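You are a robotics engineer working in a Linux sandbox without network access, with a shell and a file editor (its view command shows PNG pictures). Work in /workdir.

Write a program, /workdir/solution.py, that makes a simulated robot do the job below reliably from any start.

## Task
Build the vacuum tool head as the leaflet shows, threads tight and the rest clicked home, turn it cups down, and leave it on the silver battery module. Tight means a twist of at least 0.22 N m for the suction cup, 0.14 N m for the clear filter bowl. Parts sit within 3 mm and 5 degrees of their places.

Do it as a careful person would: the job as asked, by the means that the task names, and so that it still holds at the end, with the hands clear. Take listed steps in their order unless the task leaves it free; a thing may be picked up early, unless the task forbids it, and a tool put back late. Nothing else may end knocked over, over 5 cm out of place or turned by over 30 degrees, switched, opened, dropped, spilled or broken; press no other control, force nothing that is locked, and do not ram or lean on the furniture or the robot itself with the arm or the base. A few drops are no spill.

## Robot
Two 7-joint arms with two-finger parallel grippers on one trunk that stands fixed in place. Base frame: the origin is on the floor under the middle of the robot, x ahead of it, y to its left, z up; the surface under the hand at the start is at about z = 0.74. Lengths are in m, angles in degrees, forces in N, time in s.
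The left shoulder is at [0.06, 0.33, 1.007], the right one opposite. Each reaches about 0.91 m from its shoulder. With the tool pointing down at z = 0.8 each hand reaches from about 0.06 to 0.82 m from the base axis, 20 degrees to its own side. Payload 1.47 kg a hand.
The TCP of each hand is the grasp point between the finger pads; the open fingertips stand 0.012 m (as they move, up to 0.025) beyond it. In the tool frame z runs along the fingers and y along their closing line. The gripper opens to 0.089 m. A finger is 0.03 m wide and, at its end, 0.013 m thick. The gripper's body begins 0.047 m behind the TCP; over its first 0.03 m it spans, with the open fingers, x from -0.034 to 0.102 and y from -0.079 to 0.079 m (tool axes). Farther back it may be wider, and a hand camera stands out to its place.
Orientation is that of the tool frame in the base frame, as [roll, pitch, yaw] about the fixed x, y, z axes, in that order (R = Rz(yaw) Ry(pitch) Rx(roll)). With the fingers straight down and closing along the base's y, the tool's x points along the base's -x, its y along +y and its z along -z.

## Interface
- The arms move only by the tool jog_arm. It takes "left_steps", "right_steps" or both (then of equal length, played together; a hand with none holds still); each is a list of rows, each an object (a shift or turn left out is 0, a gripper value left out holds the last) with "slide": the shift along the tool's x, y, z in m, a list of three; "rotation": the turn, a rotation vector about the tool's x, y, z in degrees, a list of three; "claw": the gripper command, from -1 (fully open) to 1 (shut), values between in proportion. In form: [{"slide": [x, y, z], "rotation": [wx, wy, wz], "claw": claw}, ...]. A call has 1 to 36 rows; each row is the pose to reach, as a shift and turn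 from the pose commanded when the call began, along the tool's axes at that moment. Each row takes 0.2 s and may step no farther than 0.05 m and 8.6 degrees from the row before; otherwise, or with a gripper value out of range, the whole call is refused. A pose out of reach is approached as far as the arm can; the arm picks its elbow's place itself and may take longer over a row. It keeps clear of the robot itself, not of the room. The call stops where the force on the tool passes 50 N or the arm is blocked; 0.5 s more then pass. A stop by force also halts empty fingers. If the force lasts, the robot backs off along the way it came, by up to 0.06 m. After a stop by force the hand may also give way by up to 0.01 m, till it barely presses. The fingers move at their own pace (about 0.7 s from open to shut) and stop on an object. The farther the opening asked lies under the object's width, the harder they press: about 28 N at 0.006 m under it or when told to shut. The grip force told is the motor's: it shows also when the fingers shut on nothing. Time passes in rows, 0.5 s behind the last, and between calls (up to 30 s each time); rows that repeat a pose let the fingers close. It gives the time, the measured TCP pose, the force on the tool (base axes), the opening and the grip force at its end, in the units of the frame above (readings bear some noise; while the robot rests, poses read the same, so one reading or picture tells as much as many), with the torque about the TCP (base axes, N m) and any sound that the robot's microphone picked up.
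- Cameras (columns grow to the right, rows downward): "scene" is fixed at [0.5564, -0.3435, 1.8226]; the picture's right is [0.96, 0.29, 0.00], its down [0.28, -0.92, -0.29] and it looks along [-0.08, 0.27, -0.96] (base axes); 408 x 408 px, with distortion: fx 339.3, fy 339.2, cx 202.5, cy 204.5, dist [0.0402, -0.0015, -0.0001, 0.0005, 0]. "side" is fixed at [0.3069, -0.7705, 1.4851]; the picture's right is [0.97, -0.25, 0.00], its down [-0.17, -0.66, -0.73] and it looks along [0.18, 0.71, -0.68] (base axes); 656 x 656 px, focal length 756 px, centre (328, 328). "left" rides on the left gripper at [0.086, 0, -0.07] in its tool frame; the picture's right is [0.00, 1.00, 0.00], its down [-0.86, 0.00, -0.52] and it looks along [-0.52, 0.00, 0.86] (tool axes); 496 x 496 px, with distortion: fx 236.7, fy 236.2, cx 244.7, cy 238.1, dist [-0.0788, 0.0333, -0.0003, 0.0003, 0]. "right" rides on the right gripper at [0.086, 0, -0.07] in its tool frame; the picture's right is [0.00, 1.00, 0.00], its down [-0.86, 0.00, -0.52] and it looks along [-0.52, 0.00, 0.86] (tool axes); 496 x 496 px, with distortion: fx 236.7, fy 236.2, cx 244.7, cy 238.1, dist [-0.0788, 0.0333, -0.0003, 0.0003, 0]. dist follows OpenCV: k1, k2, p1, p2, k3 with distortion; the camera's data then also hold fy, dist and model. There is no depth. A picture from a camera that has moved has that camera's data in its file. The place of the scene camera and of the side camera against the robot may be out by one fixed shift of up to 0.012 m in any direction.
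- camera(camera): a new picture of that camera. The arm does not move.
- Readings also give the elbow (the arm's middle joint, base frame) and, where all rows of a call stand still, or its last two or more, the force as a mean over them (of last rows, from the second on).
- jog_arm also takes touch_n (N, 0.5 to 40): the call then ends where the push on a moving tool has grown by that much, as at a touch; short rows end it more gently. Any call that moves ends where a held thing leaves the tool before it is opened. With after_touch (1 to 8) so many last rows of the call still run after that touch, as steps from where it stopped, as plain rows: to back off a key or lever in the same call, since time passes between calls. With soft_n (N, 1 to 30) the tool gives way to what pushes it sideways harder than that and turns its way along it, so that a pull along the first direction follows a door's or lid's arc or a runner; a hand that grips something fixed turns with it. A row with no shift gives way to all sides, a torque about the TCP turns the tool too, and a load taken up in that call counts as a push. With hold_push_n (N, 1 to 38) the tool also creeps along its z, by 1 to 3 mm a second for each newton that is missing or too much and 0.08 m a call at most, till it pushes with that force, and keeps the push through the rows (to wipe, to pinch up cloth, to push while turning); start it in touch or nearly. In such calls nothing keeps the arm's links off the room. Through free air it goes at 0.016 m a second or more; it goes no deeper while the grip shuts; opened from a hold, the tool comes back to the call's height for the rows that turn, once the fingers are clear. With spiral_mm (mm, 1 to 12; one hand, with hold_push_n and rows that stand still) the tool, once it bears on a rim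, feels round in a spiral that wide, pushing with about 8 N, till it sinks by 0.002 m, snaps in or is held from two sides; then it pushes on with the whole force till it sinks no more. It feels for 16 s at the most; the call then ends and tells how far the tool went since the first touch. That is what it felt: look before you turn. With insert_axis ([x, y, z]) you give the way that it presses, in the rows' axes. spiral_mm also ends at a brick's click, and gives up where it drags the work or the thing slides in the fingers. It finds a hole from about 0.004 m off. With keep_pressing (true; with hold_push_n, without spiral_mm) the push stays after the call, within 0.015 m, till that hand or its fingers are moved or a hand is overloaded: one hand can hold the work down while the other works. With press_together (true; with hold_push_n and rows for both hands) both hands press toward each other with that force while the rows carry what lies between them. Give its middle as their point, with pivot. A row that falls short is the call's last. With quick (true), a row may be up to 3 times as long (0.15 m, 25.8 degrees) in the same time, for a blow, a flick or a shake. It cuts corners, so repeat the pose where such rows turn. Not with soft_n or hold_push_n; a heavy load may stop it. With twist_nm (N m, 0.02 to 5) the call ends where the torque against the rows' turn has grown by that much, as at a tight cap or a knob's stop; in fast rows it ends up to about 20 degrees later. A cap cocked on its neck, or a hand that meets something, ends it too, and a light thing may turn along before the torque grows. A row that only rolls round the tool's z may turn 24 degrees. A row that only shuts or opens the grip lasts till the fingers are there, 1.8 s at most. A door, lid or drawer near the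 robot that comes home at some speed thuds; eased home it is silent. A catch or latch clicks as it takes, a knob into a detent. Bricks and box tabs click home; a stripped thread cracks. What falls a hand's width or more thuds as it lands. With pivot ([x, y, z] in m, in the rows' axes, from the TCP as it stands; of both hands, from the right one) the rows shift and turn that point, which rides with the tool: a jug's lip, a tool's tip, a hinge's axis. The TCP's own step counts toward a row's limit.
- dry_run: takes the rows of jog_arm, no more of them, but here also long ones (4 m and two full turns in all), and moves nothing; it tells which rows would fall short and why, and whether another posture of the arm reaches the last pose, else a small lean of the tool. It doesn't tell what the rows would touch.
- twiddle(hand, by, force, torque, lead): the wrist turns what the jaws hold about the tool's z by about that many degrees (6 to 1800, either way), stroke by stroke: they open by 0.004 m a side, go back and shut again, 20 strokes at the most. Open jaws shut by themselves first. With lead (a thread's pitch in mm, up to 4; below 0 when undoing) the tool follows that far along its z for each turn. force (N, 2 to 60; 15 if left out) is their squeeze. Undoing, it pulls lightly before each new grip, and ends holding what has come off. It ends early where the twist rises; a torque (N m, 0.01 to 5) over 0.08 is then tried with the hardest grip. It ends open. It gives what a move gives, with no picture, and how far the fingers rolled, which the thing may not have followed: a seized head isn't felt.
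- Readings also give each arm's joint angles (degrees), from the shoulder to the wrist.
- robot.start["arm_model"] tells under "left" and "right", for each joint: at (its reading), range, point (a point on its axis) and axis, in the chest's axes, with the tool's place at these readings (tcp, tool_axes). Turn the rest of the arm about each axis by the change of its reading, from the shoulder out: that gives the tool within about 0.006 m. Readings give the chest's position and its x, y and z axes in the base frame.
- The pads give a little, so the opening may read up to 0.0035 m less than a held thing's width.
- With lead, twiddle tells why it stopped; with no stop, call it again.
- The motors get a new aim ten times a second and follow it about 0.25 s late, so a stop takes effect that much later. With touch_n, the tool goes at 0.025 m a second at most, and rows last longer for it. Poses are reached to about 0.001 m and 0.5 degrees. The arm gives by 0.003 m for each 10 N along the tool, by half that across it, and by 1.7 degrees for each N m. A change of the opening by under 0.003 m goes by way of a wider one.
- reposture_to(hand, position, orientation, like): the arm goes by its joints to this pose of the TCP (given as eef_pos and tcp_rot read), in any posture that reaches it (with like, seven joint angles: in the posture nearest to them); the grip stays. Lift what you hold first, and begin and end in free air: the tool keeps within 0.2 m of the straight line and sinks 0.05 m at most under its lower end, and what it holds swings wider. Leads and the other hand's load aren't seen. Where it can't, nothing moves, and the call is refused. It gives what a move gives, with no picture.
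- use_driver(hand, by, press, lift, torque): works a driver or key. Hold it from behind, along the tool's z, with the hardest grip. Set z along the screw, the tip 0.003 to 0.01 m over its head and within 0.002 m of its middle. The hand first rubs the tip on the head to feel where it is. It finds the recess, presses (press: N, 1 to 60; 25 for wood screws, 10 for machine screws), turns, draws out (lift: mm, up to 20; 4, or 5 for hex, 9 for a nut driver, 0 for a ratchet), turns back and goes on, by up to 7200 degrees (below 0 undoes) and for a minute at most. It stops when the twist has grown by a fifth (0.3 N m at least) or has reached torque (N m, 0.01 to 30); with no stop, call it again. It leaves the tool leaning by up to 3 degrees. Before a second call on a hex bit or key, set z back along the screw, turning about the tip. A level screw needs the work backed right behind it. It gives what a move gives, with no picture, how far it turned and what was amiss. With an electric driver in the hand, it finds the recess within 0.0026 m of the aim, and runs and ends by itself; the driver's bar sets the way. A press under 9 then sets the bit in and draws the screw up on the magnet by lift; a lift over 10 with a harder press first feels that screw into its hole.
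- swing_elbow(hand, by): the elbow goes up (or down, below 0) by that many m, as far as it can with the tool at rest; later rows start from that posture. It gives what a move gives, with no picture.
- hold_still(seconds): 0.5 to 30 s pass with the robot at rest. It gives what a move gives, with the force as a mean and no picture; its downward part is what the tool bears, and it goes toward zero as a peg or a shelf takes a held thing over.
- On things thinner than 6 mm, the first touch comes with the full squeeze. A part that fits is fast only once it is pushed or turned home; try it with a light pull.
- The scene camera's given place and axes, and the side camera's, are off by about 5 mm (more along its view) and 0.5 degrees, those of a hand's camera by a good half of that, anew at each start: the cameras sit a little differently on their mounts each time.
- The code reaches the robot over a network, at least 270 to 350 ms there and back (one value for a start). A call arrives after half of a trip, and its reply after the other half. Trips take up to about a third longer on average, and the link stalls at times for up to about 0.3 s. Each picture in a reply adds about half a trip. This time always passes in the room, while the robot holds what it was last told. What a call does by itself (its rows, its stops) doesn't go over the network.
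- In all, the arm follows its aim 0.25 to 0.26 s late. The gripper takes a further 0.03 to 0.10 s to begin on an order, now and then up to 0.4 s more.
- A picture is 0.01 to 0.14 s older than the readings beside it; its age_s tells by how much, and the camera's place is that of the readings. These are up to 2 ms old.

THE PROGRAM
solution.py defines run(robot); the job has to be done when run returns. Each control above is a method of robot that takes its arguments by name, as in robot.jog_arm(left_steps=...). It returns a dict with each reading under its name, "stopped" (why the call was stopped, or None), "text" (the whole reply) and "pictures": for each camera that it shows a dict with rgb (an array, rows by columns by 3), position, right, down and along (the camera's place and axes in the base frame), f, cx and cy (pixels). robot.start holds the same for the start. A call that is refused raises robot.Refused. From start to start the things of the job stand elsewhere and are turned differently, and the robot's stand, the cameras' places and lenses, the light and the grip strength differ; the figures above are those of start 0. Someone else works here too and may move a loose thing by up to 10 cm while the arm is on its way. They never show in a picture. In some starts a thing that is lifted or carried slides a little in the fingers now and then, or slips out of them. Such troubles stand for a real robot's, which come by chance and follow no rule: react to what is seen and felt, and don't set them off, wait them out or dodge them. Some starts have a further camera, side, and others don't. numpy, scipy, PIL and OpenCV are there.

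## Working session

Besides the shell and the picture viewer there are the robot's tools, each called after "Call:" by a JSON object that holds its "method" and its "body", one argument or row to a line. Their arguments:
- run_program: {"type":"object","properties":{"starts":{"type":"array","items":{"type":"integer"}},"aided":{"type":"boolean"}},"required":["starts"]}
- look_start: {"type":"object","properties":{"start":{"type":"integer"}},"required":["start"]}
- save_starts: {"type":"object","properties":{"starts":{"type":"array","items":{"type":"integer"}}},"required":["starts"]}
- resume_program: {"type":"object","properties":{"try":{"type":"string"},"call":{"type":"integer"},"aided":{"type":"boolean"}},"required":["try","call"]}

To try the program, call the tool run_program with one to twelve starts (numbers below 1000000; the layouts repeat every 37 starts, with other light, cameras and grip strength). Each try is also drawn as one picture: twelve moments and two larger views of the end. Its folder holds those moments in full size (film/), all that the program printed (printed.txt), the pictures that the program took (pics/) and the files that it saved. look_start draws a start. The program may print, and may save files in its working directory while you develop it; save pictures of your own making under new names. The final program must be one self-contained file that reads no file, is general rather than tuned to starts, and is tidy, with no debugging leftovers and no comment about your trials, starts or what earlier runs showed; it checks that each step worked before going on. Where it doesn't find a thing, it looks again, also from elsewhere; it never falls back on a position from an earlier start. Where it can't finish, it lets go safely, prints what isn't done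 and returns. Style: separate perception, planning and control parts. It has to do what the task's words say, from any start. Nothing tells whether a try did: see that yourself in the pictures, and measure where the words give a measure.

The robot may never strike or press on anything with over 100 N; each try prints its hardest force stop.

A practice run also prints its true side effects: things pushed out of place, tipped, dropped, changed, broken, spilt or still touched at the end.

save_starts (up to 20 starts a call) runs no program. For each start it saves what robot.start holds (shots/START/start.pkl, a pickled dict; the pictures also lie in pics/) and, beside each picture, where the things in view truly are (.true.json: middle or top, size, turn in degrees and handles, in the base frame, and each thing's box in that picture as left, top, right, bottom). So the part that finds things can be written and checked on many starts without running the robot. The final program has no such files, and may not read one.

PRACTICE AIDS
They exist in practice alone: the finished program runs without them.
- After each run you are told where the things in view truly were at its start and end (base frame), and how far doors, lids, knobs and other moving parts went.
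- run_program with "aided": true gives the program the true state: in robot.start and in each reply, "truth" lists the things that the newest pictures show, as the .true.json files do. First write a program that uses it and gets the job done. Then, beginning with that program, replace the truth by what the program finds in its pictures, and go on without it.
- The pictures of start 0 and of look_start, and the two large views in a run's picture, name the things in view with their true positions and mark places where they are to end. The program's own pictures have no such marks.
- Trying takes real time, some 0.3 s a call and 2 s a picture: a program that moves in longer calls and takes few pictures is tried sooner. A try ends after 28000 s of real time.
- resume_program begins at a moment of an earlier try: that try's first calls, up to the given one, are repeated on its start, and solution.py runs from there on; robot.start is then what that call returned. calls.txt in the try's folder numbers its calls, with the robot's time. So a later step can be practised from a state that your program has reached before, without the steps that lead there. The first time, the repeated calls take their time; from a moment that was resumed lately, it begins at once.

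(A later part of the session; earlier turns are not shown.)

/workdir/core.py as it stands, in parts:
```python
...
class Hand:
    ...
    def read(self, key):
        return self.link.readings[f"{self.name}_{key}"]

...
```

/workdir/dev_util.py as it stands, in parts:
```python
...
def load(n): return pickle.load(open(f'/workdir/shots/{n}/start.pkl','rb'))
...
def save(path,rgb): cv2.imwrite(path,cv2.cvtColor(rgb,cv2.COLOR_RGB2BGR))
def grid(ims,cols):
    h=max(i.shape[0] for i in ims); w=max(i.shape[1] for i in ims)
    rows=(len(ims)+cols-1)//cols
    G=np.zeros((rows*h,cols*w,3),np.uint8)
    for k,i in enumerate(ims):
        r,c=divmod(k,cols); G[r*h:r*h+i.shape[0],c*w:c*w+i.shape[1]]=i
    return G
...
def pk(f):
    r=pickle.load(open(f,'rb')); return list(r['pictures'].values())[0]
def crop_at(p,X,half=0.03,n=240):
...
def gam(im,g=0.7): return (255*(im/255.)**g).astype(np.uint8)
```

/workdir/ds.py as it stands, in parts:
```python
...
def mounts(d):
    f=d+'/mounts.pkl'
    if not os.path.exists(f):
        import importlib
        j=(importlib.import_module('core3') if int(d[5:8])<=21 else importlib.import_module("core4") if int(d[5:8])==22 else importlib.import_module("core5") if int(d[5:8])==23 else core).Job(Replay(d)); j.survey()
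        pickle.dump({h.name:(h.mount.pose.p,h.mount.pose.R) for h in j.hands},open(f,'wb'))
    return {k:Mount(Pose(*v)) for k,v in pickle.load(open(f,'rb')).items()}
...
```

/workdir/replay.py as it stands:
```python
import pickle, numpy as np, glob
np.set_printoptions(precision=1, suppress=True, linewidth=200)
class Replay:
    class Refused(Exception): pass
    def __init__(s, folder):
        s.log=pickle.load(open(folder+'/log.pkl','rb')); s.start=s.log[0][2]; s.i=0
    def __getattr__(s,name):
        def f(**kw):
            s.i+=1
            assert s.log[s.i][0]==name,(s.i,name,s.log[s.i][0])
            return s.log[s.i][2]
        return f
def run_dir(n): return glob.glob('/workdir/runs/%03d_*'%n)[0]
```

Call:
{"method": "run_program", "body": {
  "starts": [38,48,52,53,55,56,58,59,60,61,62,63],
  "aided": true
}}

```text
start 38: the program ran to its end; ended at 1648 s after 782 calls; force stops 0; side effects: none; picture: runs/025_start38/film.png
truly, at the start (base frame, m): silver battery module top [0.56, -0.3, 0.837], turned -90.0 degrees; tool head frame middle [0.473, -0.018, 0.778], turned -93.0 degrees; red spacer middle [0.537, 0.36, 0.76], turned 23.0 degrees; red spacer middle [0.798, 0.248, 0.76], turned -50.0 degrees; red spacer middle [0.45, 0.122, 0.76], turned -67.0 degrees; red spacer middle [0.585, 0.345, 0.76], turned 25.0 degrees; white filter middle [0.512, 0.139, 0.752], turned -66.0 degrees; suction cup middle [0.466, 0.286, 0.758], turned 87.0 degrees; suction cup middle [0.541, 0.422, 0.758], turned 122.0 degrees; suction cup middle [0.655, -0.021, 0.758], turned 98.0 degrees; suction cup middle [0.642, 0.273, 0.758], turned 12.0 degrees; clear filter bowl middle [0.449, 0.224, 0.759], turned -47.0 degrees; yellow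 ejector middle [0.735, 0.266, 0.757], turned -70.0 degrees; black silencer middle [0.571, -0.066, 0.752], turned -12.0 degrees; orange tipped sensor middle [0.826, 0.292, 0.758], turned 45.0 degrees; orange tipped sensor middle [0.617, 0.211, 0.758], turned -55.0 degrees
truly, at the end (base frame, m): silver battery module top [0.56, -0.3, 0.837], turned -90.0 degrees; tool head frame middle [0.559, -0.312, 0.902], turned 89.0 degrees; red spacer middle [0.527, -0.23, 0.893], turned 54.0 degrees; red spacer middle [0.596, -0.231, 0.893], turned 74.0 degrees; red spacer middle [0.523, -0.393, 0.893], turned 29.0 degrees; red spacer middle [0.592, -0.394, 0.893], turned 1.0 degrees; white filter middle [0.559, -0.338, 0.892], turned 71.0 degrees; suction cup middle [0.592, -0.395, 0.855], turned 161.0 degrees; suction cup middle [0.595, -0.231, 0.855], turned 158.0 degrees; suction cup middle [0.524, -0.393, 0.855], turned 133.0 degrees; suction cup middle [0.527, -0.229, 0.855], turned -106.0 degrees; clear filter bowl middle [0.559, -0.338, 0.894], turned -99.0 degrees; yellow ejector middle [0.56, -0.276, 0.895], turned 63.0 degrees; black silencer middle [0.56, -0.276, 0.874], turned 12.0 degrees; orange tipped sensor middle [0.596, -0.304, 0.895], turned -43.0 degrees; orange tipped sensor middle [0.523, -0.302, 0.895], turned 82.0 degrees
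Trying again, as the left hand did not get there: stopped in row 7 (left hand): the held thing left the tool; the commanded pose is now the measured one.
The head is built and stands on the module.
cpu 84

start 48: the program ran to its end; ended at 1518 s after 718 calls; force stops 0; side effects: none; picture: runs/025_start48/film.png
truly, at the start (base frame, m): silver battery module top [0.56, -0.3, 0.837], turned -90.0 degrees; tool head frame middle [0.489, 0.037, 0.778], turned -93.0 degrees; red spacer middle [0.454, 0.221, 0.76], turned -99.0 degrees; red spacer middle [0.622, 0.053, 0.76], turned 126.0 degrees; red spacer middle [0.665, 0.139, 0.76], turned -16.0 degrees; red spacer middle [0.658, -0.001, 0.76], turned -96.0 degrees; white filter middle [0.405, 0.152, 0.752], turned -110.0 degrees; suction cup middle [0.483, 0.346, 0.758], turned -31.0 degrees; suction cup middle [0.585, 0.333, 0.758], turned 26.0 degrees; suction cup middle [0.628, -0.056, 0.758], turned -78.0 degrees; suction cup middle [0.517, 0.223, 0.758], turned 87.0 degrees; clear filter bowl middle [0.619, 0.161, 0.759], turned -100.0 degrees; yellow ejector middle [0.493, 0.287, 0.757], turned 100.0 degrees; black silencer middle [0.715, -0.089, 0.752], turned 113.0 degrees; orange tipped sensor middle [0.575, -0.019, 0.758], turned -122.0 degrees; orange tipped sensor middle [0.672, 0.275, 0.758], turned 88.0 degrees
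truly, at the end (base frame, m): tool head frame middle [0.559, -0.312, 0.902], turned 90.0 degrees; red spacer middle [0.594, -0.394, 0.893], turned 100.0 degrees; red spacer middle [0.526, -0.395, 0.893], turned -133.0 degrees; red spacer middle [0.525, -0.23, 0.893], turned 75.0 degrees; red spacer middle [0.593, -0.23, 0.893], turned 100.0 degrees; white filter middle [0.56, -0.339, 0.892], turned 74.0 degrees; suction cup middle [0.593, -0.23, 0.855], turned -51.0 degrees; suction cup middle [0.525, -0.231, 0.855], turned -118.0 degrees; suction cup middle [0.526, -0.395, 0.855], turned -72.0 degrees; suction cup middle [0.594, -0.394, 0.855], turned 147.0 degrees; clear filter bowl middle [0.559, -0.338, 0.894], turned -44.0 degrees; yellow ejector middle [0.559, -0.276, 0.895], turned -145.0 degrees; black silencer middle [0.559, -0.276, 0.874], turned -84.0 degrees; orange tipped sensor middle [0.522, -0.304, 0.895], turned 128.0 degrees; orange tipped sensor middle [0.596, -0.303, 0.895], turned -88.0 degrees; silver battery module middle [0.56, -0.3, 0.794], turned -90.0 degrees
The head is built and stands on the module.
cpu 79

start 52: the program ran to its end; ended at 1532 s after 725 calls; force stops 0; side effects: none; picture: runs/025_start52/film.png
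truly, at the start (base frame, m): silver battery module top [0.51, -0.3, 0.837], turned -90.0 degrees; tool head frame middle [0.404, -0.009, 0.778], turned 75.0 degrees; red spacer middle [0.662, 0.007, 0.76], turned -74.0 degrees; red spacer middle [0.599, 0.132, 0.76], turned -42.0 degrees; red spacer middle [0.348, 0.255, 0.76], turned -116.0 degrees; red spacer middle [0.395, 0.214, 0.76], turned 163.0 degrees; white filter middle [0.564, 0.196, 0.752], turned 148.0 degrees; suction cup middle [0.598, -0.09, 0.758], turned -111.0 degrees; suction cup middle [0.595, 0.333, 0.758], turned 84.0 degrees; suction cup middle [0.469, 0.402, 0.758], turned 119.0 degrees; suction cup middle [0.384, 0.15, 0.758], turned 176.0 degrees; clear filter bowl middle [0.748, -0.016, 0.759], turned -33.0 degrees; yellow ejector middle [0.562, 0.006, 0.757], turned -128.0 degrees; black silencer middle [0.433, 0.143, 0.752], turned 127.0 degrees; orange tipped sensor middle [0.544, -0.036, 0.758], turned -68.0 degrees; orange tipped sensor middle [0.574, 0.277, 0.758], turned 2.0 degrees
truly, at the end (base frame, m): silver battery module top [0.51, -0.3, 0.837], turned -90.0 degrees; tool head frame middle [0.51, -0.3, 0.902], turned -89.0 degrees; red spacer middle [0.475, -0.219, 0.893], turned 85.0 degrees; red spacer middle [0.544, -0.382, 0.893], turned 21.0 degrees; red spacer middle [0.477, -0.382, 0.893], turned 125.0 degrees; red spacer middle [0.544, -0.218, 0.893], turned -145.0 degrees; white filter middle [0.51, -0.275, 0.892], turned -138.0 degrees; suction cup middle [0.475, -0.218, 0.855], turned -30.0 degrees; suction cup middle [0.477, -0.382, 0.855], turned 161.0 degrees; suction cup middle [0.545, -0.382, 0.855], turned 145.0 degrees; suction cup middle [0.543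, -0.218, 0.855], turned 60.0 degrees; clear filter bowl middle [0.51, -0.274, 0.894], turned -89.0 degrees; yellow ejector middle [0.51, -0.336, 0.895], turned 51.0 degrees; black silencer middle [0.51, -0.336, 0.874], turned -127.0 degrees; orange tipped sensor middle [0.547, -0.309, 0.895], turned 82.0 degrees; orange tipped sensor middle [0.473, -0.309, 0.895], turned -6.0 degrees
Trying again, as the suction cup is not where it was.
The head is built and stands on the module.
cpu 80

start 53: the program ran to its end; ended at 1510 s after 710 calls; force stops 0; side effects: none; picture: runs/025_start53/film.png
truly, at the start (base frame, m): silver battery module top [0.56, -0.2, 0.837], turned -90.0 degrees; tool head frame middle [0.421, 0.072, 0.778], turned -88.0 degrees; red spacer middle [0.65, 0.278, 0.76], turned 48.0 degrees; red spacer middle [0.475, 0.211, 0.76], turned 173.0 degrees; red spacer middle [0.586, 0.147, 0.76], turned -92.0 degrees; red spacer middle [0.506, 0.258, 0.76], turned -26.0 degrees; white filter middle [0.548, -0.018, 0.752], turned 1.0 degrees; suction cup middle [0.549, 0.078, 0.758], turned 68.0 degrees; suction cup middle [0.622, 0.4, 0.758], turned -136.0 degrees; suction cup middle [0.686, 0.171, 0.758], turned 39.0 degrees; suction cup middle [0.58, 0.221, 0.758], turned 51.0 degrees; clear filter bowl middle [0.672, 0.089, 0.759], turned 115.0 degrees; yellow ejector middle [0.621, 0.044, 0.757], turned 108.0 degrees; black silencer middle [0.75, 0.266, 0.752], turned 151.0 degrees; orange tipped sensor middle [0.65, 0.227, 0.758], turned 114.0 degrees; orange tipped sensor middle [0.555, 0.284, 0.758], turned 16.0 degrees
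truly, at the end (base frame, m): silver battery module top [0.56, -0.2, 0.837], turned -90.0 degrees; tool head frame middle [0.559, -0.199, 0.902], turned 91.0 degrees; red spacer middle [0.593, -0.116, 0.893], turned -10.0 degrees; red spacer middle [0.525, -0.117, 0.893], turned -161.0 degrees; red spacer middle [0.526, -0.281, 0.893], turned 104.0 degrees; red spacer middle [0.593, -0.28, 0.893], turned 43.0 degrees; white filter middle [0.56, -0.225, 0.892], turned 51.0 degrees; suction cup middle [0.526, -0.281, 0.855], turned 180.0 degrees; suction cup middle [0.593, -0.116, 0.855], turned 55.0 degrees; suction cup middle [0.525, -0.117, 0.855], turned -135.0 degrees; suction cup middle [0.594, -0.28, 0.855], turned -168.0 degrees; clear filter bowl middle [0.559, -0.225, 0.894], turned 101.0 degrees; yellow ejector middle [0.559, -0.163, 0.895], turned -145.0 degrees; black silencer middle [0.559, -0.163, 0.874], turned -84.0 degrees; orange tipped sensor middle [0.596, -0.189, 0.895], turned -118.0 degrees; orange tipped sensor middle [0.522, -0.19, 0.895], turned 21.0 degrees
The head is built and stands on the module.
cpu 71

start 55: the program ran to its end; ended at 1913 s after 895 calls; force stops 0; side effects: none; picture: runs/025_start55/film.png
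truly, at the start (base frame, m): silver battery module top [0.56, -0.4, 0.837], turned -90.0 degrees; tool head frame middle [0.444, -0.097, 0.778], turned 80.0 degrees; red spacer middle [0.54, -0.166, 0.76], turned 43.0 degrees; red spacer middle [0.588, 0.055, 0.76], turned 135.0 degrees; red spacer middle [0.404, 0.147, 0.76], turned -159.0 degrees; red spacer middle [0.581, 0.224, 0.76], turned -52.0 degrees; white filter middle [0.514, 0.227, 0.752], turned 11.0 degrees; suction cup middle [0.727, 0.215, 0.758], turned 71.0 degrees; suction cup middle [0.769, 0.046, 0.758], turned -30.0 degrees; suction cup middle [0.667, 0.038, 0.758], turned -86.0 degrees; suction cup middle [0.761, -0.072, 0.758], turned -37.0 degrees; clear filter bowl middle [0.659, -0.105, 0.759], turned 85.0 degrees; yellow ejector middle [0.626, 0.133, 0.757], turned -80.0 degrees; black silencer middle [0.547, 0.008, 0.752], turned -19.0 degrees; orange tipped sensor middle [0.539, -0.057, 0.758], turned -11.0 degrees; orange tipped sensor middle [0.634, -0.18, 0.758], turned 10.0 degrees
truly, at the end (base frame, m): silver battery module top [0.56, -0.4, 0.837], turned -90.0 degrees; tool head frame middle [0.56, -0.411, 0.902], turned -90.0 degrees; red spacer middle [0.526, -0.328, 0.893], turned -71.0 degrees; red spacer middle [0.594, -0.328, 0.893], turned -89.0 degrees; red spacer middle [0.594, -0.493, 0.893], turned 169.0 degrees; red spacer middle [0.525, -0.493, 0.893], turned 71.0 degrees; white filter middle [0.56, -0.385, 0.892], turned 32.0 degrees; suction cup middle [0.526, -0.329, 0.855], turned -167.0 degrees; suction cup middle [0.593, -0.493, 0.855], turned -96.0 degrees; suction cup middle [0.594, -0.329, 0.855], turned -12.0 degrees; suction cup middle [0.525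, -0.493, 0.855], turned -38.0 degrees; clear filter bowl middle [0.56, -0.385, 0.894], turned 97.0 degrees; yellow ejector middle [0.56, -0.447, 0.895], turned 56.0 degrees; black silencer middle [0.56, -0.447, 0.874], turned 51.0 degrees; orange tipped sensor middle [0.597, -0.42, 0.895], turned 28.0 degrees; orange tipped sensor middle [0.523, -0.42, 0.895], turned -40.0 degrees
Trying again, as the left hand did not get there: stopped in row 12 (left hand): the held thing left the tool; the commanded pose is now the measured one.
Trying again, as the white filter sits askew in the fingers.
Trying again, as the red spacer sits askew in the fingers.
Trying again, as the right hand did not get there: stopped in row 1 (right hand): the held thing left the tool; the commanded pose is now the measured one.
The head is built and stands on the module.
cpu 114

start 56: the program ran to its end; ended at 716 s after 309 calls; force stops 0; side effects: none; picture: runs/025_start56/film.png
truly, at the start (base frame, m): silver battery module top [0.56, -0.3, 0.837], turned -90.0 degrees; tool head frame middle [0.49, 0.03, 0.778], turned -90.0 degrees; red spacer middle [0.586, -0.032, 0.76], turned 66.0 degrees; red spacer middle [0.403, 0.162, 0.76], turned -130.0 degrees; red spacer middle [0.633, 0.216, 0.76], turned -141.0 degrees; red spacer middle [0.585, 0.065, 0.76], turned -38.0 degrees; white filter middle [0.652, 0.015, 0.752], turned -81.0 degrees; suction cup middle [0.576, 0.297, 0.758], turned 140.0 degrees; suction cup middle [0.561, 0.21, 0.758], turned -64.0 degrees; suction cup middle [0.457, 0.36, 0.758], turned -82.0 degrees; suction cup middle [0.684, 0.098, 0.758], turned 128.0 degrees; clear filter bowl middle [0.591, -0.086, 0.759], turned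 70.0 degrees; yellow ejector middle [0.398, 0.046, 0.757], turned 162.0 degrees; black silencer middle [0.694, -0.147, 0.752], turned -37.0 degrees; orange tipped sensor middle [0.464, -0.126, 0.758], turned -42.0 degrees; orange tipped sensor middle [0.588, 0.007, 0.758], turned -66.0 degrees
truly, at the end (base frame, m): silver battery module top [0.56, -0.3, 0.837], turned -90.0 degrees; tool head frame middle [0.491, 0.032, 0.778], turned -90.0 degrees; red spacer middle [0.586, -0.032, 0.76], turned 66.0 degrees; red spacer middle [0.403, 0.162, 0.76], turned -130.0 degrees; red spacer middle [0.633, 0.216, 0.76], turned -141.0 degrees; red spacer middle [0.585, 0.065, 0.76], turned -38.0 degrees; white filter middle [0.492, 0.057, 0.786], turned -69.0 degrees; suction cup middle [0.576, 0.297, 0.758], turned 140.0 degrees; suction cup middle [0.561, 0.21, 0.758], turned -64.0 degrees; suction cup middle [0.457, 0.36, 0.758], turned -82.0 degrees; suction cup middle [0.684, 0.098, 0.758], turned 128.0 degrees; clear filter bowl middle [0.491, 0.058, 0.786], turned -145.0 degrees; yellow ejector middle [0.491, -0.004, 0.785], turned 142.0 degrees; black silencer middle [0.491, -0.004, 0.805], turned -16.0 degrees; orange tipped sensor middle [0.464, -0.126, 0.758], turned -42.0 degrees; orange tipped sensor middle [0.454, 0.023, 0.785], turned -125.0 degrees
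Trying again, as the orange tipped sensor is not where it was.
Trying again, as the orange tipped sensor is not where it was.
Trying again, as the orange tipped sensor is not where it was.
Trying again, as the orange tipped sensor is not where it was.
Trying again, as the orange tipped sensor is not where it was.
Giving up, as the orange tipped sensor is not where it was.
Not done: fit the orange tipped sensor at (9, 37); fit the red spacer at (-82, -34); fit the red spacer at (-82, 34); fit the red spacer at (82, -34); fit the red spacer at (82, 34); fit the suction cup at (-82, -34); fit the suction cup at (-82, 34); fit the suction cup at (82, -34); fit the suction cup at (82, 34); tighten the suction cup at (-82, -34); tighten the suction cup at (-82, 34); tighten the suction cup at (82, -34); tighten the suction cup at (82, 34); stand the head on the module.
cpu 72

start 58: the program ran to its end; ended at 1950 s after 910 calls; force stops 0; side effects: none; picture: runs/025_start58/film.png
truly, at the start (base frame, m): silver battery module top [0.61, -0.3, 0.837], turned -90.0 degrees; tool head frame middle [0.479, 0.051, 0.778], turned -88.0 degrees; red spacer middle [0.59, -0.005, 0.76], turned -28.0 degrees; red spacer middle [0.564, 0.261, 0.76], turned -82.0 degrees; red spacer middle [0.746, 0.254, 0.76], turned -164.0 degrees; red spacer middle [0.74, 0.143, 0.76], turned -24.0 degrees; white filter middle [0.628, 0.084, 0.752], turned -114.0 degrees; suction cup middle [0.678, 0.207, 0.758], turned 145.0 degrees; suction cup middle [0.758, 0.199, 0.758], turned -14.0 degrees; suction cup middle [0.495, 0.228, 0.758], turned -27.0 degrees; suction cup middle [0.665, 0.36, 0.758], turned -121.0 degrees; clear filter bowl middle [0.773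, 0.064, 0.759], turned 13.0 degrees; yellow ejector middle [0.609, 0.194, 0.757], turned -85.0 degrees; black silencer middle [0.686, 0.13, 0.752], turned 5.0 degrees; orange tipped sensor middle [0.794, -0.128, 0.758], turned 51.0 degrees; orange tipped sensor middle [0.685, -0.078, 0.758], turned -68.0 degrees
truly, at the end (base frame, m): silver battery module top [0.61, -0.3, 0.837], turned -90.0 degrees; tool head frame middle [0.61, -0.299, 0.902], turned 89.0 degrees; red spacer middle [0.574, -0.381, 0.893], turned 11.0 degrees; red spacer middle [0.643, -0.382, 0.893], turned 98.0 degrees; red spacer middle [0.578, -0.218, 0.893], turned -169.0 degrees; red spacer middle [0.646, -0.219, 0.893], turned 71.0 degrees; white filter middle [0.61, -0.326, 0.892], turned 122.0 degrees; suction cup middle [0.643, -0.382, 0.855], turned 93.0 degrees; suction cup middle [0.646, -0.218, 0.855], turned -59.0 degrees; suction cup middle [0.575, -0.381, 0.855], turned -91.0 degrees; suction cup middle [0.578, -0.217, 0.855], turned 41.0 degrees; clear filter bowl middle [0.61, -0.325, 0.894], turned -162.0 degrees; yellow ejector middle [0.611, -0.263, 0.895], turned 69.0 degrees; black silencer middle [0.611, -0.263, 0.874], turned 14.0 degrees; orange tipped sensor middle [0.647, -0.291, 0.895], turned -76.0 degrees; orange tipped sensor middle [0.573, -0.29, 0.895], turned 77.0 degrees
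Trying again, as the clear filter bowl is not where it was.
Trying again, as the left hand did not get there: stopped in row 6 (left hand): the held thing left the tool; the commanded pose is now the measured one.
Trying again, as the red spacer sits askew in the fingers.
Trying again, as the left hand did not get there: stopped in row 1 (left hand): the held thing left the tool; the commanded pose is now the measured one.
The head is built and stands on the module.
cpu 102

start 59: the program ran to its end; ended at 1536 s after 730 calls; force stops 0; side effects: none; picture: runs/025_start59/film.png
truly, at the start (base frame, m): silver battery module top [0.51, -0.3, 0.837], turned -90.0 degrees; tool head frame middle [0.421, 0.012, 0.778], turned 80.0 degrees; red spacer middle [0.452, 0.322, 0.76], turned 72.0 degrees; red spacer middle [0.346, 0.178, 0.76], turned -171.0 degrees; red spacer middle [0.482, 0.264, 0.76], turned 106.0 degrees; red spacer middle [0.71, -0.109, 0.76], turned -146.0 degrees; white filter middle [0.432, 0.205, 0.752], turned -66.0 degrees; suction cup middle [0.572, 0.162, 0.758], turned -48.0 degrees; suction cup middle [0.59, 0.092, 0.758], turned 99.0 degrees; suction cup middle [0.562, 0.388, 0.758], turned 87.0 degrees; suction cup middle [0.578, 0.291, 0.758], turned -66.0 degrees; clear filter bowl middle [0.71, 0.135, 0.759], turned 107.0 degrees; yellow ejector middle [0.659, 0.277, 0.757], turned -7.0 degrees; black silencer middle [0.598, 0.026, 0.752], turned -126.0 degrees; orange tipped sensor middle [0.548, 0.0, 0.758], turned -30.0 degrees; orange tipped sensor middle [0.599, -0.092, 0.758], turned -68.0 degrees
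truly, at the end (base frame, m): silver battery module top [0.51, -0.3, 0.837], turned -90.0 degrees; tool head frame middle [0.508, -0.299, 0.902], turned -90.0 degrees; red spacer middle [0.542, -0.381, 0.893], turned -82.0 degrees; red spacer middle [0.542, -0.217, 0.893], turned -139.0 degrees; red spacer middle [0.473, -0.217, 0.893], turned -71.0 degrees; red spacer middle [0.474, -0.381, 0.893], turned 83.0 degrees; white filter middle [0.508, -0.274, 0.892], turned 57.0 degrees; suction cup middle [0.542, -0.381, 0.855], turned -60.0 degrees; suction cup middle [0.542, -0.217, 0.855], turned 154.0 degrees; suction cup middle [0.474, -0.217, 0.855], turned -161.0 degrees; suction cup middle [0.474, -0.381, 0.855], turned -40.0 degrees; clear filter bowl middle [0.508, -0.273, 0.894], turned 94.0 degrees; yellow ejector middle [0.508, -0.335, 0.895], turned -1.0 degrees; black silencer middle [0.508, -0.335, 0.874], turned 124.0 degrees; orange tipped sensor middle [0.545, -0.308, 0.895], turned 34.0 degrees; orange tipped sensor middle [0.471, -0.308, 0.895], turned 14.0 degrees
Trying again, as the red spacer sits askew in the fingers.
The head is built and stands on the module.
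cpu 83

start 60: the program ran to its end; ended at 1540 s after 730 calls; force stops 0; side effects: none; picture: runs/025_start60/film.png
truly, at the start (base frame, m): silver battery module top [0.56, -0.2, 0.837], turned -90.0 degrees; tool head frame middle [0.526, 0.096, 0.778], turned 83.0 degrees; red spacer middle [0.505, 0.472, 0.76], turned 32.0 degrees; red spacer middle [0.559, 0.348, 0.76], turned -136.0 degrees; red spacer middle [0.416, 0.096, 0.76], turned 164.0 degrees; red spacer middle [0.744, 0.324, 0.76], turned -52.0 degrees; white filter middle [0.417, 0.201, 0.752], turned -59.0 degrees; suction cup middle [0.412, 0.399, 0.758], turned -116.0 degrees; suction cup middle [0.782, 0.43, 0.758], turned 48.0 degrees; suction cup middle [0.635, 0.006, 0.758], turned -72.0 degrees; suction cup middle [0.71, 0.401, 0.758], turned -79.0 degrees; clear filter bowl middle [0.52, 0.251, 0.759], turned 24.0 degrees; yellow ejector middle [0.609, 0.281, 0.757], turned -41.0 degrees; black silencer middle [0.461, 0.237, 0.752], turned 129.0 degrees; orange tipped sensor middle [0.708, -0.009, 0.758], turned -174.0 degrees; orange tipped sensor middle [0.68, 0.302, 0.758], turned 157.0 degrees
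truly, at the end (base frame, m): silver battery module top [0.56, -0.2, 0.837], turned -90.0 degrees; tool head frame middle [0.56, -0.2, 0.902], turned -90.0 degrees; red spacer middle [0.593, -0.118, 0.893], turned 11.0 degrees; red spacer middle [0.594, -0.282, 0.893], turned 139.0 degrees; red spacer middle [0.525, -0.117, 0.893], turned -169.0 degrees; red spacer middle [0.526, -0.281, 0.893], turned 61.0 degrees; white filter middle [0.56, -0.174, 0.892], turned 57.0 degrees; suction cup middle [0.594, -0.117, 0.855], turned 36.0 degrees; suction cup middle [0.526, -0.282, 0.855], turned -143.0 degrees; suction cup middle [0.526, -0.118, 0.855], turned -64.0 degrees; suction cup middle [0.594, -0.281, 0.855], turned -23.0 degrees; clear filter bowl middle [0.56, -0.174, 0.894], turned -154.0 degrees; yellow ejector middle [0.56, -0.236, 0.895], turned 39.0 degrees; black silencer middle [0.56, -0.236, 0.874], turned -129.0 degrees; orange tipped sensor middle [0.523, -0.209, 0.895], turned 154.0 degrees; orange tipped sensor middle [0.597, -0.208, 0.895], turned -166.0 degrees
The head is built and stands on the module.
cpu 78

start 61: the program ran to its end; ended at 1526 s after 726 calls; force stops 0; side effects: none; picture: runs/025_start61/film.png
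truly, at the start (base frame, m): silver battery module top [0.61, -0.4, 0.837], turned -90.0 degrees; tool head frame middle [0.554, -0.055, 0.778], turned -86.0 degrees; red spacer middle [0.687, -0.057, 0.76], turned 76.0 degrees; red spacer middle [0.472, 0.121, 0.76], turned 15.0 degrees; red spacer middle [0.562, 0.143, 0.76], turned 89.0 degrees; red spacer middle [0.553, 0.258, 0.76], turned 71.0 degrees; white filter middle [0.749, -0.084, 0.752], turned -84.0 degrees; suction cup middle [0.778, 0.189, 0.758], turned -135.0 degrees; suction cup middle [0.66, 0.126, 0.758], turned 22.0 degrees; suction cup middle [0.517, 0.308, 0.758], turned -5.0 degrees; suction cup middle [0.675, 0.316, 0.758], turned 85.0 degrees; clear filter bowl middle [0.455, -0.056, 0.759], turned 60.0 degrees; yellow ejector middle [0.765, 0.058, 0.757], turned -65.0 degrees; black silencer middle [0.635, 0.19, 0.752], turned -93.0 degrees; orange tipped sensor middle [0.6, 0.074, 0.758], turned -122.0 degrees; orange tipped sensor middle [0.652, 0.0, 0.758], turned -108.0 degrees
truly, at the end (base frame, m): silver battery module top [0.61, -0.4, 0.837], turned -90.0 degrees; tool head frame middle [0.61, -0.4, 0.902], turned 90.0 degrees; red spacer middle [0.644, -0.318, 0.893], turned -48.0 degrees; red spacer middle [0.645, -0.481, 0.893], turned -7.0 degrees; red spacer middle [0.578, -0.482, 0.893], turned -70.0 degrees; red spacer middle [0.575, -0.318, 0.893], turned 0.0 degrees; white filter middle [0.61, -0.427, 0.892], turned 88.0 degrees; suction cup middle [0.643, -0.318, 0.855], turned 2.0 degrees; suction cup middle [0.645, -0.482, 0.855], turned -123.0 degrees; suction cup middle [0.577, -0.482, 0.855], turned -94.0 degrees; suction cup middle [0.575, -0.318, 0.855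], turned -169.0 degrees; clear filter bowl middle [0.61, -0.426, 0.894], turned 162.0 degrees; yellow ejector middle [0.61, -0.364, 0.895], turned 42.0 degrees; black silencer middle [0.61, -0.364, 0.874], turned 114.0 degrees; orange tipped sensor middle [0.647, -0.391, 0.895], turned 47.0 degrees; orange tipped sensor middle [0.573, -0.391, 0.895], turned 123.0 degrees
The head is built and stands on the module.
cpu 79

start 62: the program ran to its end; ended at 1506 s after 733 calls; force stops 0; side effects: none; picture: runs/025_start62/film.png
truly, at the start (base frame, m): silver battery module top [0.56, -0.35, 0.837], turned -90.0 degrees; tool head frame middle [0.449, -0.07, 0.778], turned 97.0 degrees; red spacer middle [0.502, 0.228, 0.76], turned -114.0 degrees; red spacer middle [0.447, 0.09, 0.76], turned -86.0 degrees; red spacer middle [0.742, 0.194, 0.76], turned -41.0 degrees; red spacer middle [0.58, 0.233, 0.76], turned -170.0 degrees; white filter middle [0.596, -0.14, 0.752], turned 100.0 degrees; suction cup middle [0.519, 0.348, 0.758], turned 51.0 degrees; suction cup middle [0.571, 0.083, 0.758], turned -154.0 degrees; suction cup middle [0.653, 0.309, 0.758], turned -36.0 degrees; suction cup middle [0.741, 0.048, 0.758], turned -165.0 degrees; clear filter bowl middle [0.66, 0.142, 0.759], turned -35.0 degrees; yellow ejector middle [0.743, -0.143, 0.757], turned -131.0 degrees; black silencer middle [0.657, 0.043, 0.752], turned 125.0 degrees; orange tipped sensor middle [0.576, 0.013, 0.758], turned -69.0 degrees; orange tipped sensor middle [0.712, -0.015, 0.758], turned -109.0 degrees
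truly, at the end (base frame, m): silver battery module top [0.56, -0.35, 0.837], turned -90.0 degrees; tool head frame middle [0.559, -0.36, 0.902], turned -91.0 degrees; red spacer middle [0.527, -0.278, 0.893], turned 163.0 degrees; red spacer middle [0.594, -0.279, 0.893], turned 110.0 degrees; red spacer middle [0.525, -0.442, 0.893], turned 82.0 degrees; red spacer middle [0.593, -0.443, 0.893], turned -126.0 degrees; white filter middle [0.56, -0.335, 0.892], turned -107.0 degrees; suction cup middle [0.592, -0.443, 0.855], turned -111.0 degrees; suction cup middle [0.594, -0.279, 0.855], turned 51.0 degrees; suction cup middle [0.526, -0.278, 0.855], turned -37.0 degrees; suction cup middle [0.524, -0.442, 0.855], turned 60.0 degrees; clear filter bowl middle [0.56, -0.334, 0.894], turned -96.0 degrees; yellow ejector middle [0.559, -0.396, 0.895], turned 145.0 degrees; black silencer middle [0.559, -0.396, 0.874], turned -89.0 degrees; orange tipped sensor middle [0.596, -0.37, 0.895], turned 87.0 degrees; orange tipped sensor middle [0.522, -0.369, 0.895], turned 85.0 degrees
The head is built and stands on the module.
cpu 78

start 63: the program ran to its end; ended at 1608 s after 760 calls; force stops 0; side effects: none; picture: runs/025_start63/film.png
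truly, at the start (base frame, m): silver battery module top [0.61, -0.35, 0.837], turned -90.0 degrees; tool head frame middle [0.54, -0.02, 0.778], turned -90.0 degrees; red spacer middle [0.469, 0.238, 0.76], turned -102.0 degrees; red spacer middle [0.745, 0.052, 0.76], turned -136.0 degrees; red spacer middle [0.65, 0.262, 0.76], turned 57.0 degrees; red spacer middle [0.596, 0.12, 0.76], turned 120.0 degrees; white filter middle [0.448, -0.151, 0.752], turned -90.0 degrees; suction cup middle [0.715, -0.061, 0.758], turned -34.0 degrees; suction cup middle [0.829, 0.19, 0.758], turned 180.0 degrees; suction cup middle [0.659, 0.161, 0.758], turned 67.0 degrees; suction cup middle [0.505, 0.295, 0.758], turned 50.0 degrees; clear filter bowl middle [0.637, 0.32, 0.759], turned -51.0 degrees; yellow ejector middle [0.744, -0.001, 0.757], turned -122.0 degrees; black silencer middle [0.464, -0.01, 0.752], turned 101.0 degrees; orange tipped sensor middle [0.627, -0.019, 0.758], turned 4.0 degrees; orange tipped sensor middle [0.792, -0.161, 0.758], turned -70.0 degrees
truly, at the end (base frame, m): silver battery module top [0.61, -0.35, 0.837], turned -90.0 degrees; tool head frame middle [0.609, -0.362, 0.902], turned 89.0 degrees; red spacer middle [0.574, -0.443, 0.893], turned 120.0 degrees; red spacer middle [0.644, -0.281, 0.893], turned 151.0 degrees; red spacer middle [0.577, -0.28, 0.893], turned 8.0 degrees; red spacer middle [0.642, -0.444, 0.893], turned -106.0 degrees; white filter middle [0.609, -0.388, 0.892], turned 56.0 degrees; suction cup middle [0.576, -0.279, 0.855], turned -104.0 degrees; suction cup middle [0.644, -0.28, 0.855], turned 105.0 degrees; suction cup middle [0.575, -0.443, 0.855], turned 176.0 degrees; suction cup middle [0.643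, -0.444, 0.855], turned -162.0 degrees; clear filter bowl middle [0.609, -0.388, 0.894], turned -83.0 degrees; yellow ejector middle [0.61, -0.326, 0.895], turned 43.0 degrees; black silencer middle [0.61, -0.326, 0.874], turned -74.0 degrees; orange tipped sensor middle [0.573, -0.352, 0.895], turned 21.0 degrees; orange tipped sensor middle [0.647, -0.353, 0.895], turned 39.0 degrees
The head is built and stands on the module.
cpu 77
```

```bash
cd /workdir && export OMP_NUM_THREADS=1 OPENBLAS_NUM_THREADS=1; sed -i 's/if int(d\[5:8\])==23 else core/if int(d[5:8])==23 else importlib.import_module("core6") if int(d[5:8])==25 else core/' ds.py; grep -n -B6 "SETBACK" runs/025_start56/trace.txt | grep -v "jog_arm" | cut -c1-200 | head -16; for s in 55 58 59; do grep -B3 -A1 "SETBACK.*askew" runs/025_start$s/trace.txt | cut -c1-230; done; grep -h "in hand" runs/025*/trace.txt | awk '{print $(NF-1)}' | sort -n | head -40 | tr '\n' ' '
```

```text
219-   # sits orange tipped sensor [-0.14  0.01 27.44] [27] 0.89 124
220-   # TAKE orange tipped sensor right [ 463.35 -126.64  740.  ] yaw 127 z [ 0.  0. -1.] cost 0.90
223-160 r camera fetch>take>look 
224-   # seen [-3.64  5.91] 0.25
225:   # SETBACK the orange tipped sensor is not where it was
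--
264-   # found red spacer [585.92 -32.25 760.01] 0.81 [0. 0. 1.]
265-   # TAKE orange tipped sensor left [ 463.49 -126.01  740.  ] yaw 102 z [ 0.  0. -1.] cost 1.46
268-185 l camera fetch>take>look 
269-   # seen [-1.26  7.22] 0.29
270:   # SETBACK the orange tipped sensor is not where it was
--
310-   # TAKE orange tipped sensor right [ 463.44 -126.73  740.  ] yaw 127 z [ 0.  0. -1.] cost 1.15
314-211 r camera fetch>take>look 
315-   # seen [-3.65  5.91] 0.27
316:   # SETBACK the orange tipped sensor is not where it was
74 r jog_arm bring>travel>move {'touch_n': 6} t=208 p[ 439.6 -122.   836.5] r[-179.6, -0.1, 28.8] F[-0.3  0.3 -0.9] T[-0.02, 0.01, 0.0] o17.4 g28  
75 r camera push_on>lower_into>look 
   # in hand [-0.01 -0.02 -0.33] tilt 0.2 0.27 84
   # SETBACK the white filter sits askew in the fingers
   # frame [0.444, -0.097, 0.778] y80.0 t0 [0.74, 0.816]
--
256 r jog_arm bring>travel>move {'touch_n': 6} t=618 p[ 467.3 -182.5  874.6] r[179.9, -0.1, 20.0] F[-0.5 -0.3 -0.3] T[0.02, 0.01, -0.02] o19.0 g28  
257 r camera push_on>lower_into>look 
   # in hand [-0.02 -0.04  8.43] tilt 1.0 0.34 118
   # SETBACK the red spacer sits askew in the fingers
   # frame [0.447, -0.097, 0.778] y80.0 t0 [0.74, 0.816] spacer [0.466, -0.183, 0.839] y56.0 t1 [0.818, 0.859]
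329 l jog_arm bring>travel>move {'touch_n': 6} t=783 p[516.9 -27.1 875.9] r[179.9, 0.1, -77.8] F[-0.1 -0.3 -0.9] T[0.01, -0.02, 0.03] o19.0 g28  
330 l camera push_on>lower_into>look 
   # in hand [ 0.03 -0.39  9.01] tilt -0.1 0.35 125
   # SETBACK the red spacer sits askew in the fingers
   # frame [0.48, 0.054, 0.778] y-88.0 t0 [0.74, 0.816] spacer [0.517, -0.027, 0.837] y-150.0 t2 [0.817, 0.857]
179 l jog_arm bring>travel>move {'touch_n': 6} t=416 p[437.  -80.1 875.8] r[-180.0, -0.2, -47.1] F[ 0.3 -0.6 -0.5] T[0.01, -0.03, -0.02] o18.7 g28  
180 l camera push_on>lower_into>look 
   # in hand [0.26 0.05 8.74] tilt 0.4 0.27 115
   # SETBACK the red spacer sits askew in the fingers
   # frame [0.419, 0.007, 0.778] y79.0 t0 [0.74, 0.816] spacer [0.438, -0.081, 0.844] y169.0 t1 [0.823, 0.864]
0.27 0.27 0.34 0.35 0.58 0.59 0.60 0.60 0.61 0.62 0.63 0.63 0.63 0.63 0.63 0.64 0.64 0.65 0.66 0.66 0.66 0.66 0.66 0.66 0.66 0.67 0.67 0.67 0.67 0.67 0.68 0.68 0.68 0.68 0.68 0.68 0.68 0.68 0.68 0.69 
```

```bash
cd /workdir && export OMP_NUM_THREADS=1 OPENBLAS_NUM_THREADS=1; grep -h "in hand" runs/02[235]*/trace.txt | python -c "
import sys,re,numpy as np
Z=[]
for l in sys.stdin:
    v=[float(x) for x in re.search(r'\[(.*)\]',l)[1].split()]; s=float(l.split()[-2]); t=float(l.split()[-3])
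    if abs(v[2])>1.8 or abs(t)>2 or s<0.55: print(v,t,s)
    Z.append(v[2])
print(len(Z))"; python - <<'E'
from dev_util import *
import pickle
ims=[]
for s,n in ((56,160),(56,185),(55,75),(55,257),(58,330),(59,180),(48,None)):
    L=[x for x in pickle.load(open(f'runs/025_start{s}/log.pkl','rb')) if x[0]!='dry_run']
    if n is None:
        T=open(f'runs/025_start{s}/trace.txt').read(); i=T.index('TAKE red'); import re; n=int(re.search(r'(\d+) \w camera push_on',T[i:])[1])
    im=list(L[n][2]['pictures'].values())[0]['rgb']; im=gam(cv2.resize(im[170:350,155:335],None,fx=2,fy=2,interpolation=cv2.INTER_CUBIC),0.8); cv2.putText(im,f'{s}/{n}',(5,20),0,.7,(255,255,0),2); ims.append(im)
save('v/a.png',grid(ims,4))
E
```

```text
[0.07, 0.38, -1.91] -0.5 0.98
[0.08, -0.02, -1.83] -0.4 0.85
[0.16, -0.12, -1.89] -0.3 0.99
[0.1, -0.14, -2.05] -0.7 1.0
[0.02, -0.06, -1.07] -0.2 0.53
[0.17, 0.07, -1.94] -0.4 0.8
[-0.46, 0.12, 2.46] -0.6 0.71
[0.17, 0.08, -2.16] -0.4 0.68
[0.16, -0.06, -2.15] -1.0 0.87
[0.4, 0.24, -1.89] -0.3 0.98
[0.45, 0.09, -1.9] -0.2 1.0
[-0.71, 0.0, -1.26] -2.1 0.9
[0.45, 0.23, 7.77] -0.2 0.28
[-0.18, 0.17, -2.19] -0.6 0.61
[-0.58, 0.16, 2.33] -0.0 0.68
[-0.01, 0.23, -1.91] -0.2 0.78
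[0.45, 0.24, -2.19] 0.0 0.67
[-0.37, 0.09, -2.05] -1.5 0.79
[0.44, 0.23, -2.01] -0.1 1.0
[0.54, 0.2, -1.82] -0.1 0.99
[-0.49, -0.01, -1.92] -0.4 0.99
[-0.35, -0.04, -1.91] -0.1 1.0
[-0.01, -0.02, -0.33] 0.2 0.27
[-0.59, -0.06, -1.91] 0.4 0.75
[-0.02, -0.04, 8.43] 1.0 0.34
[0.3, -0.11, -2.71] -0.8 1.0
[-0.18, -0.05, -2.2] -0.4 0.98
[-0.35, -0.05, -2.18] -0.3 0.97
[-0.0, -0.08, -1.89] -0.1 0.99
[0.48, 0.38, -1.85] -0.0 1.0
[0.03, -0.39, 9.01] -0.1 0.35
[0.26, 0.05, 8.74] 0.4 0.27
[0.21, 0.16, -1.82] -0.1 0.87
413
```

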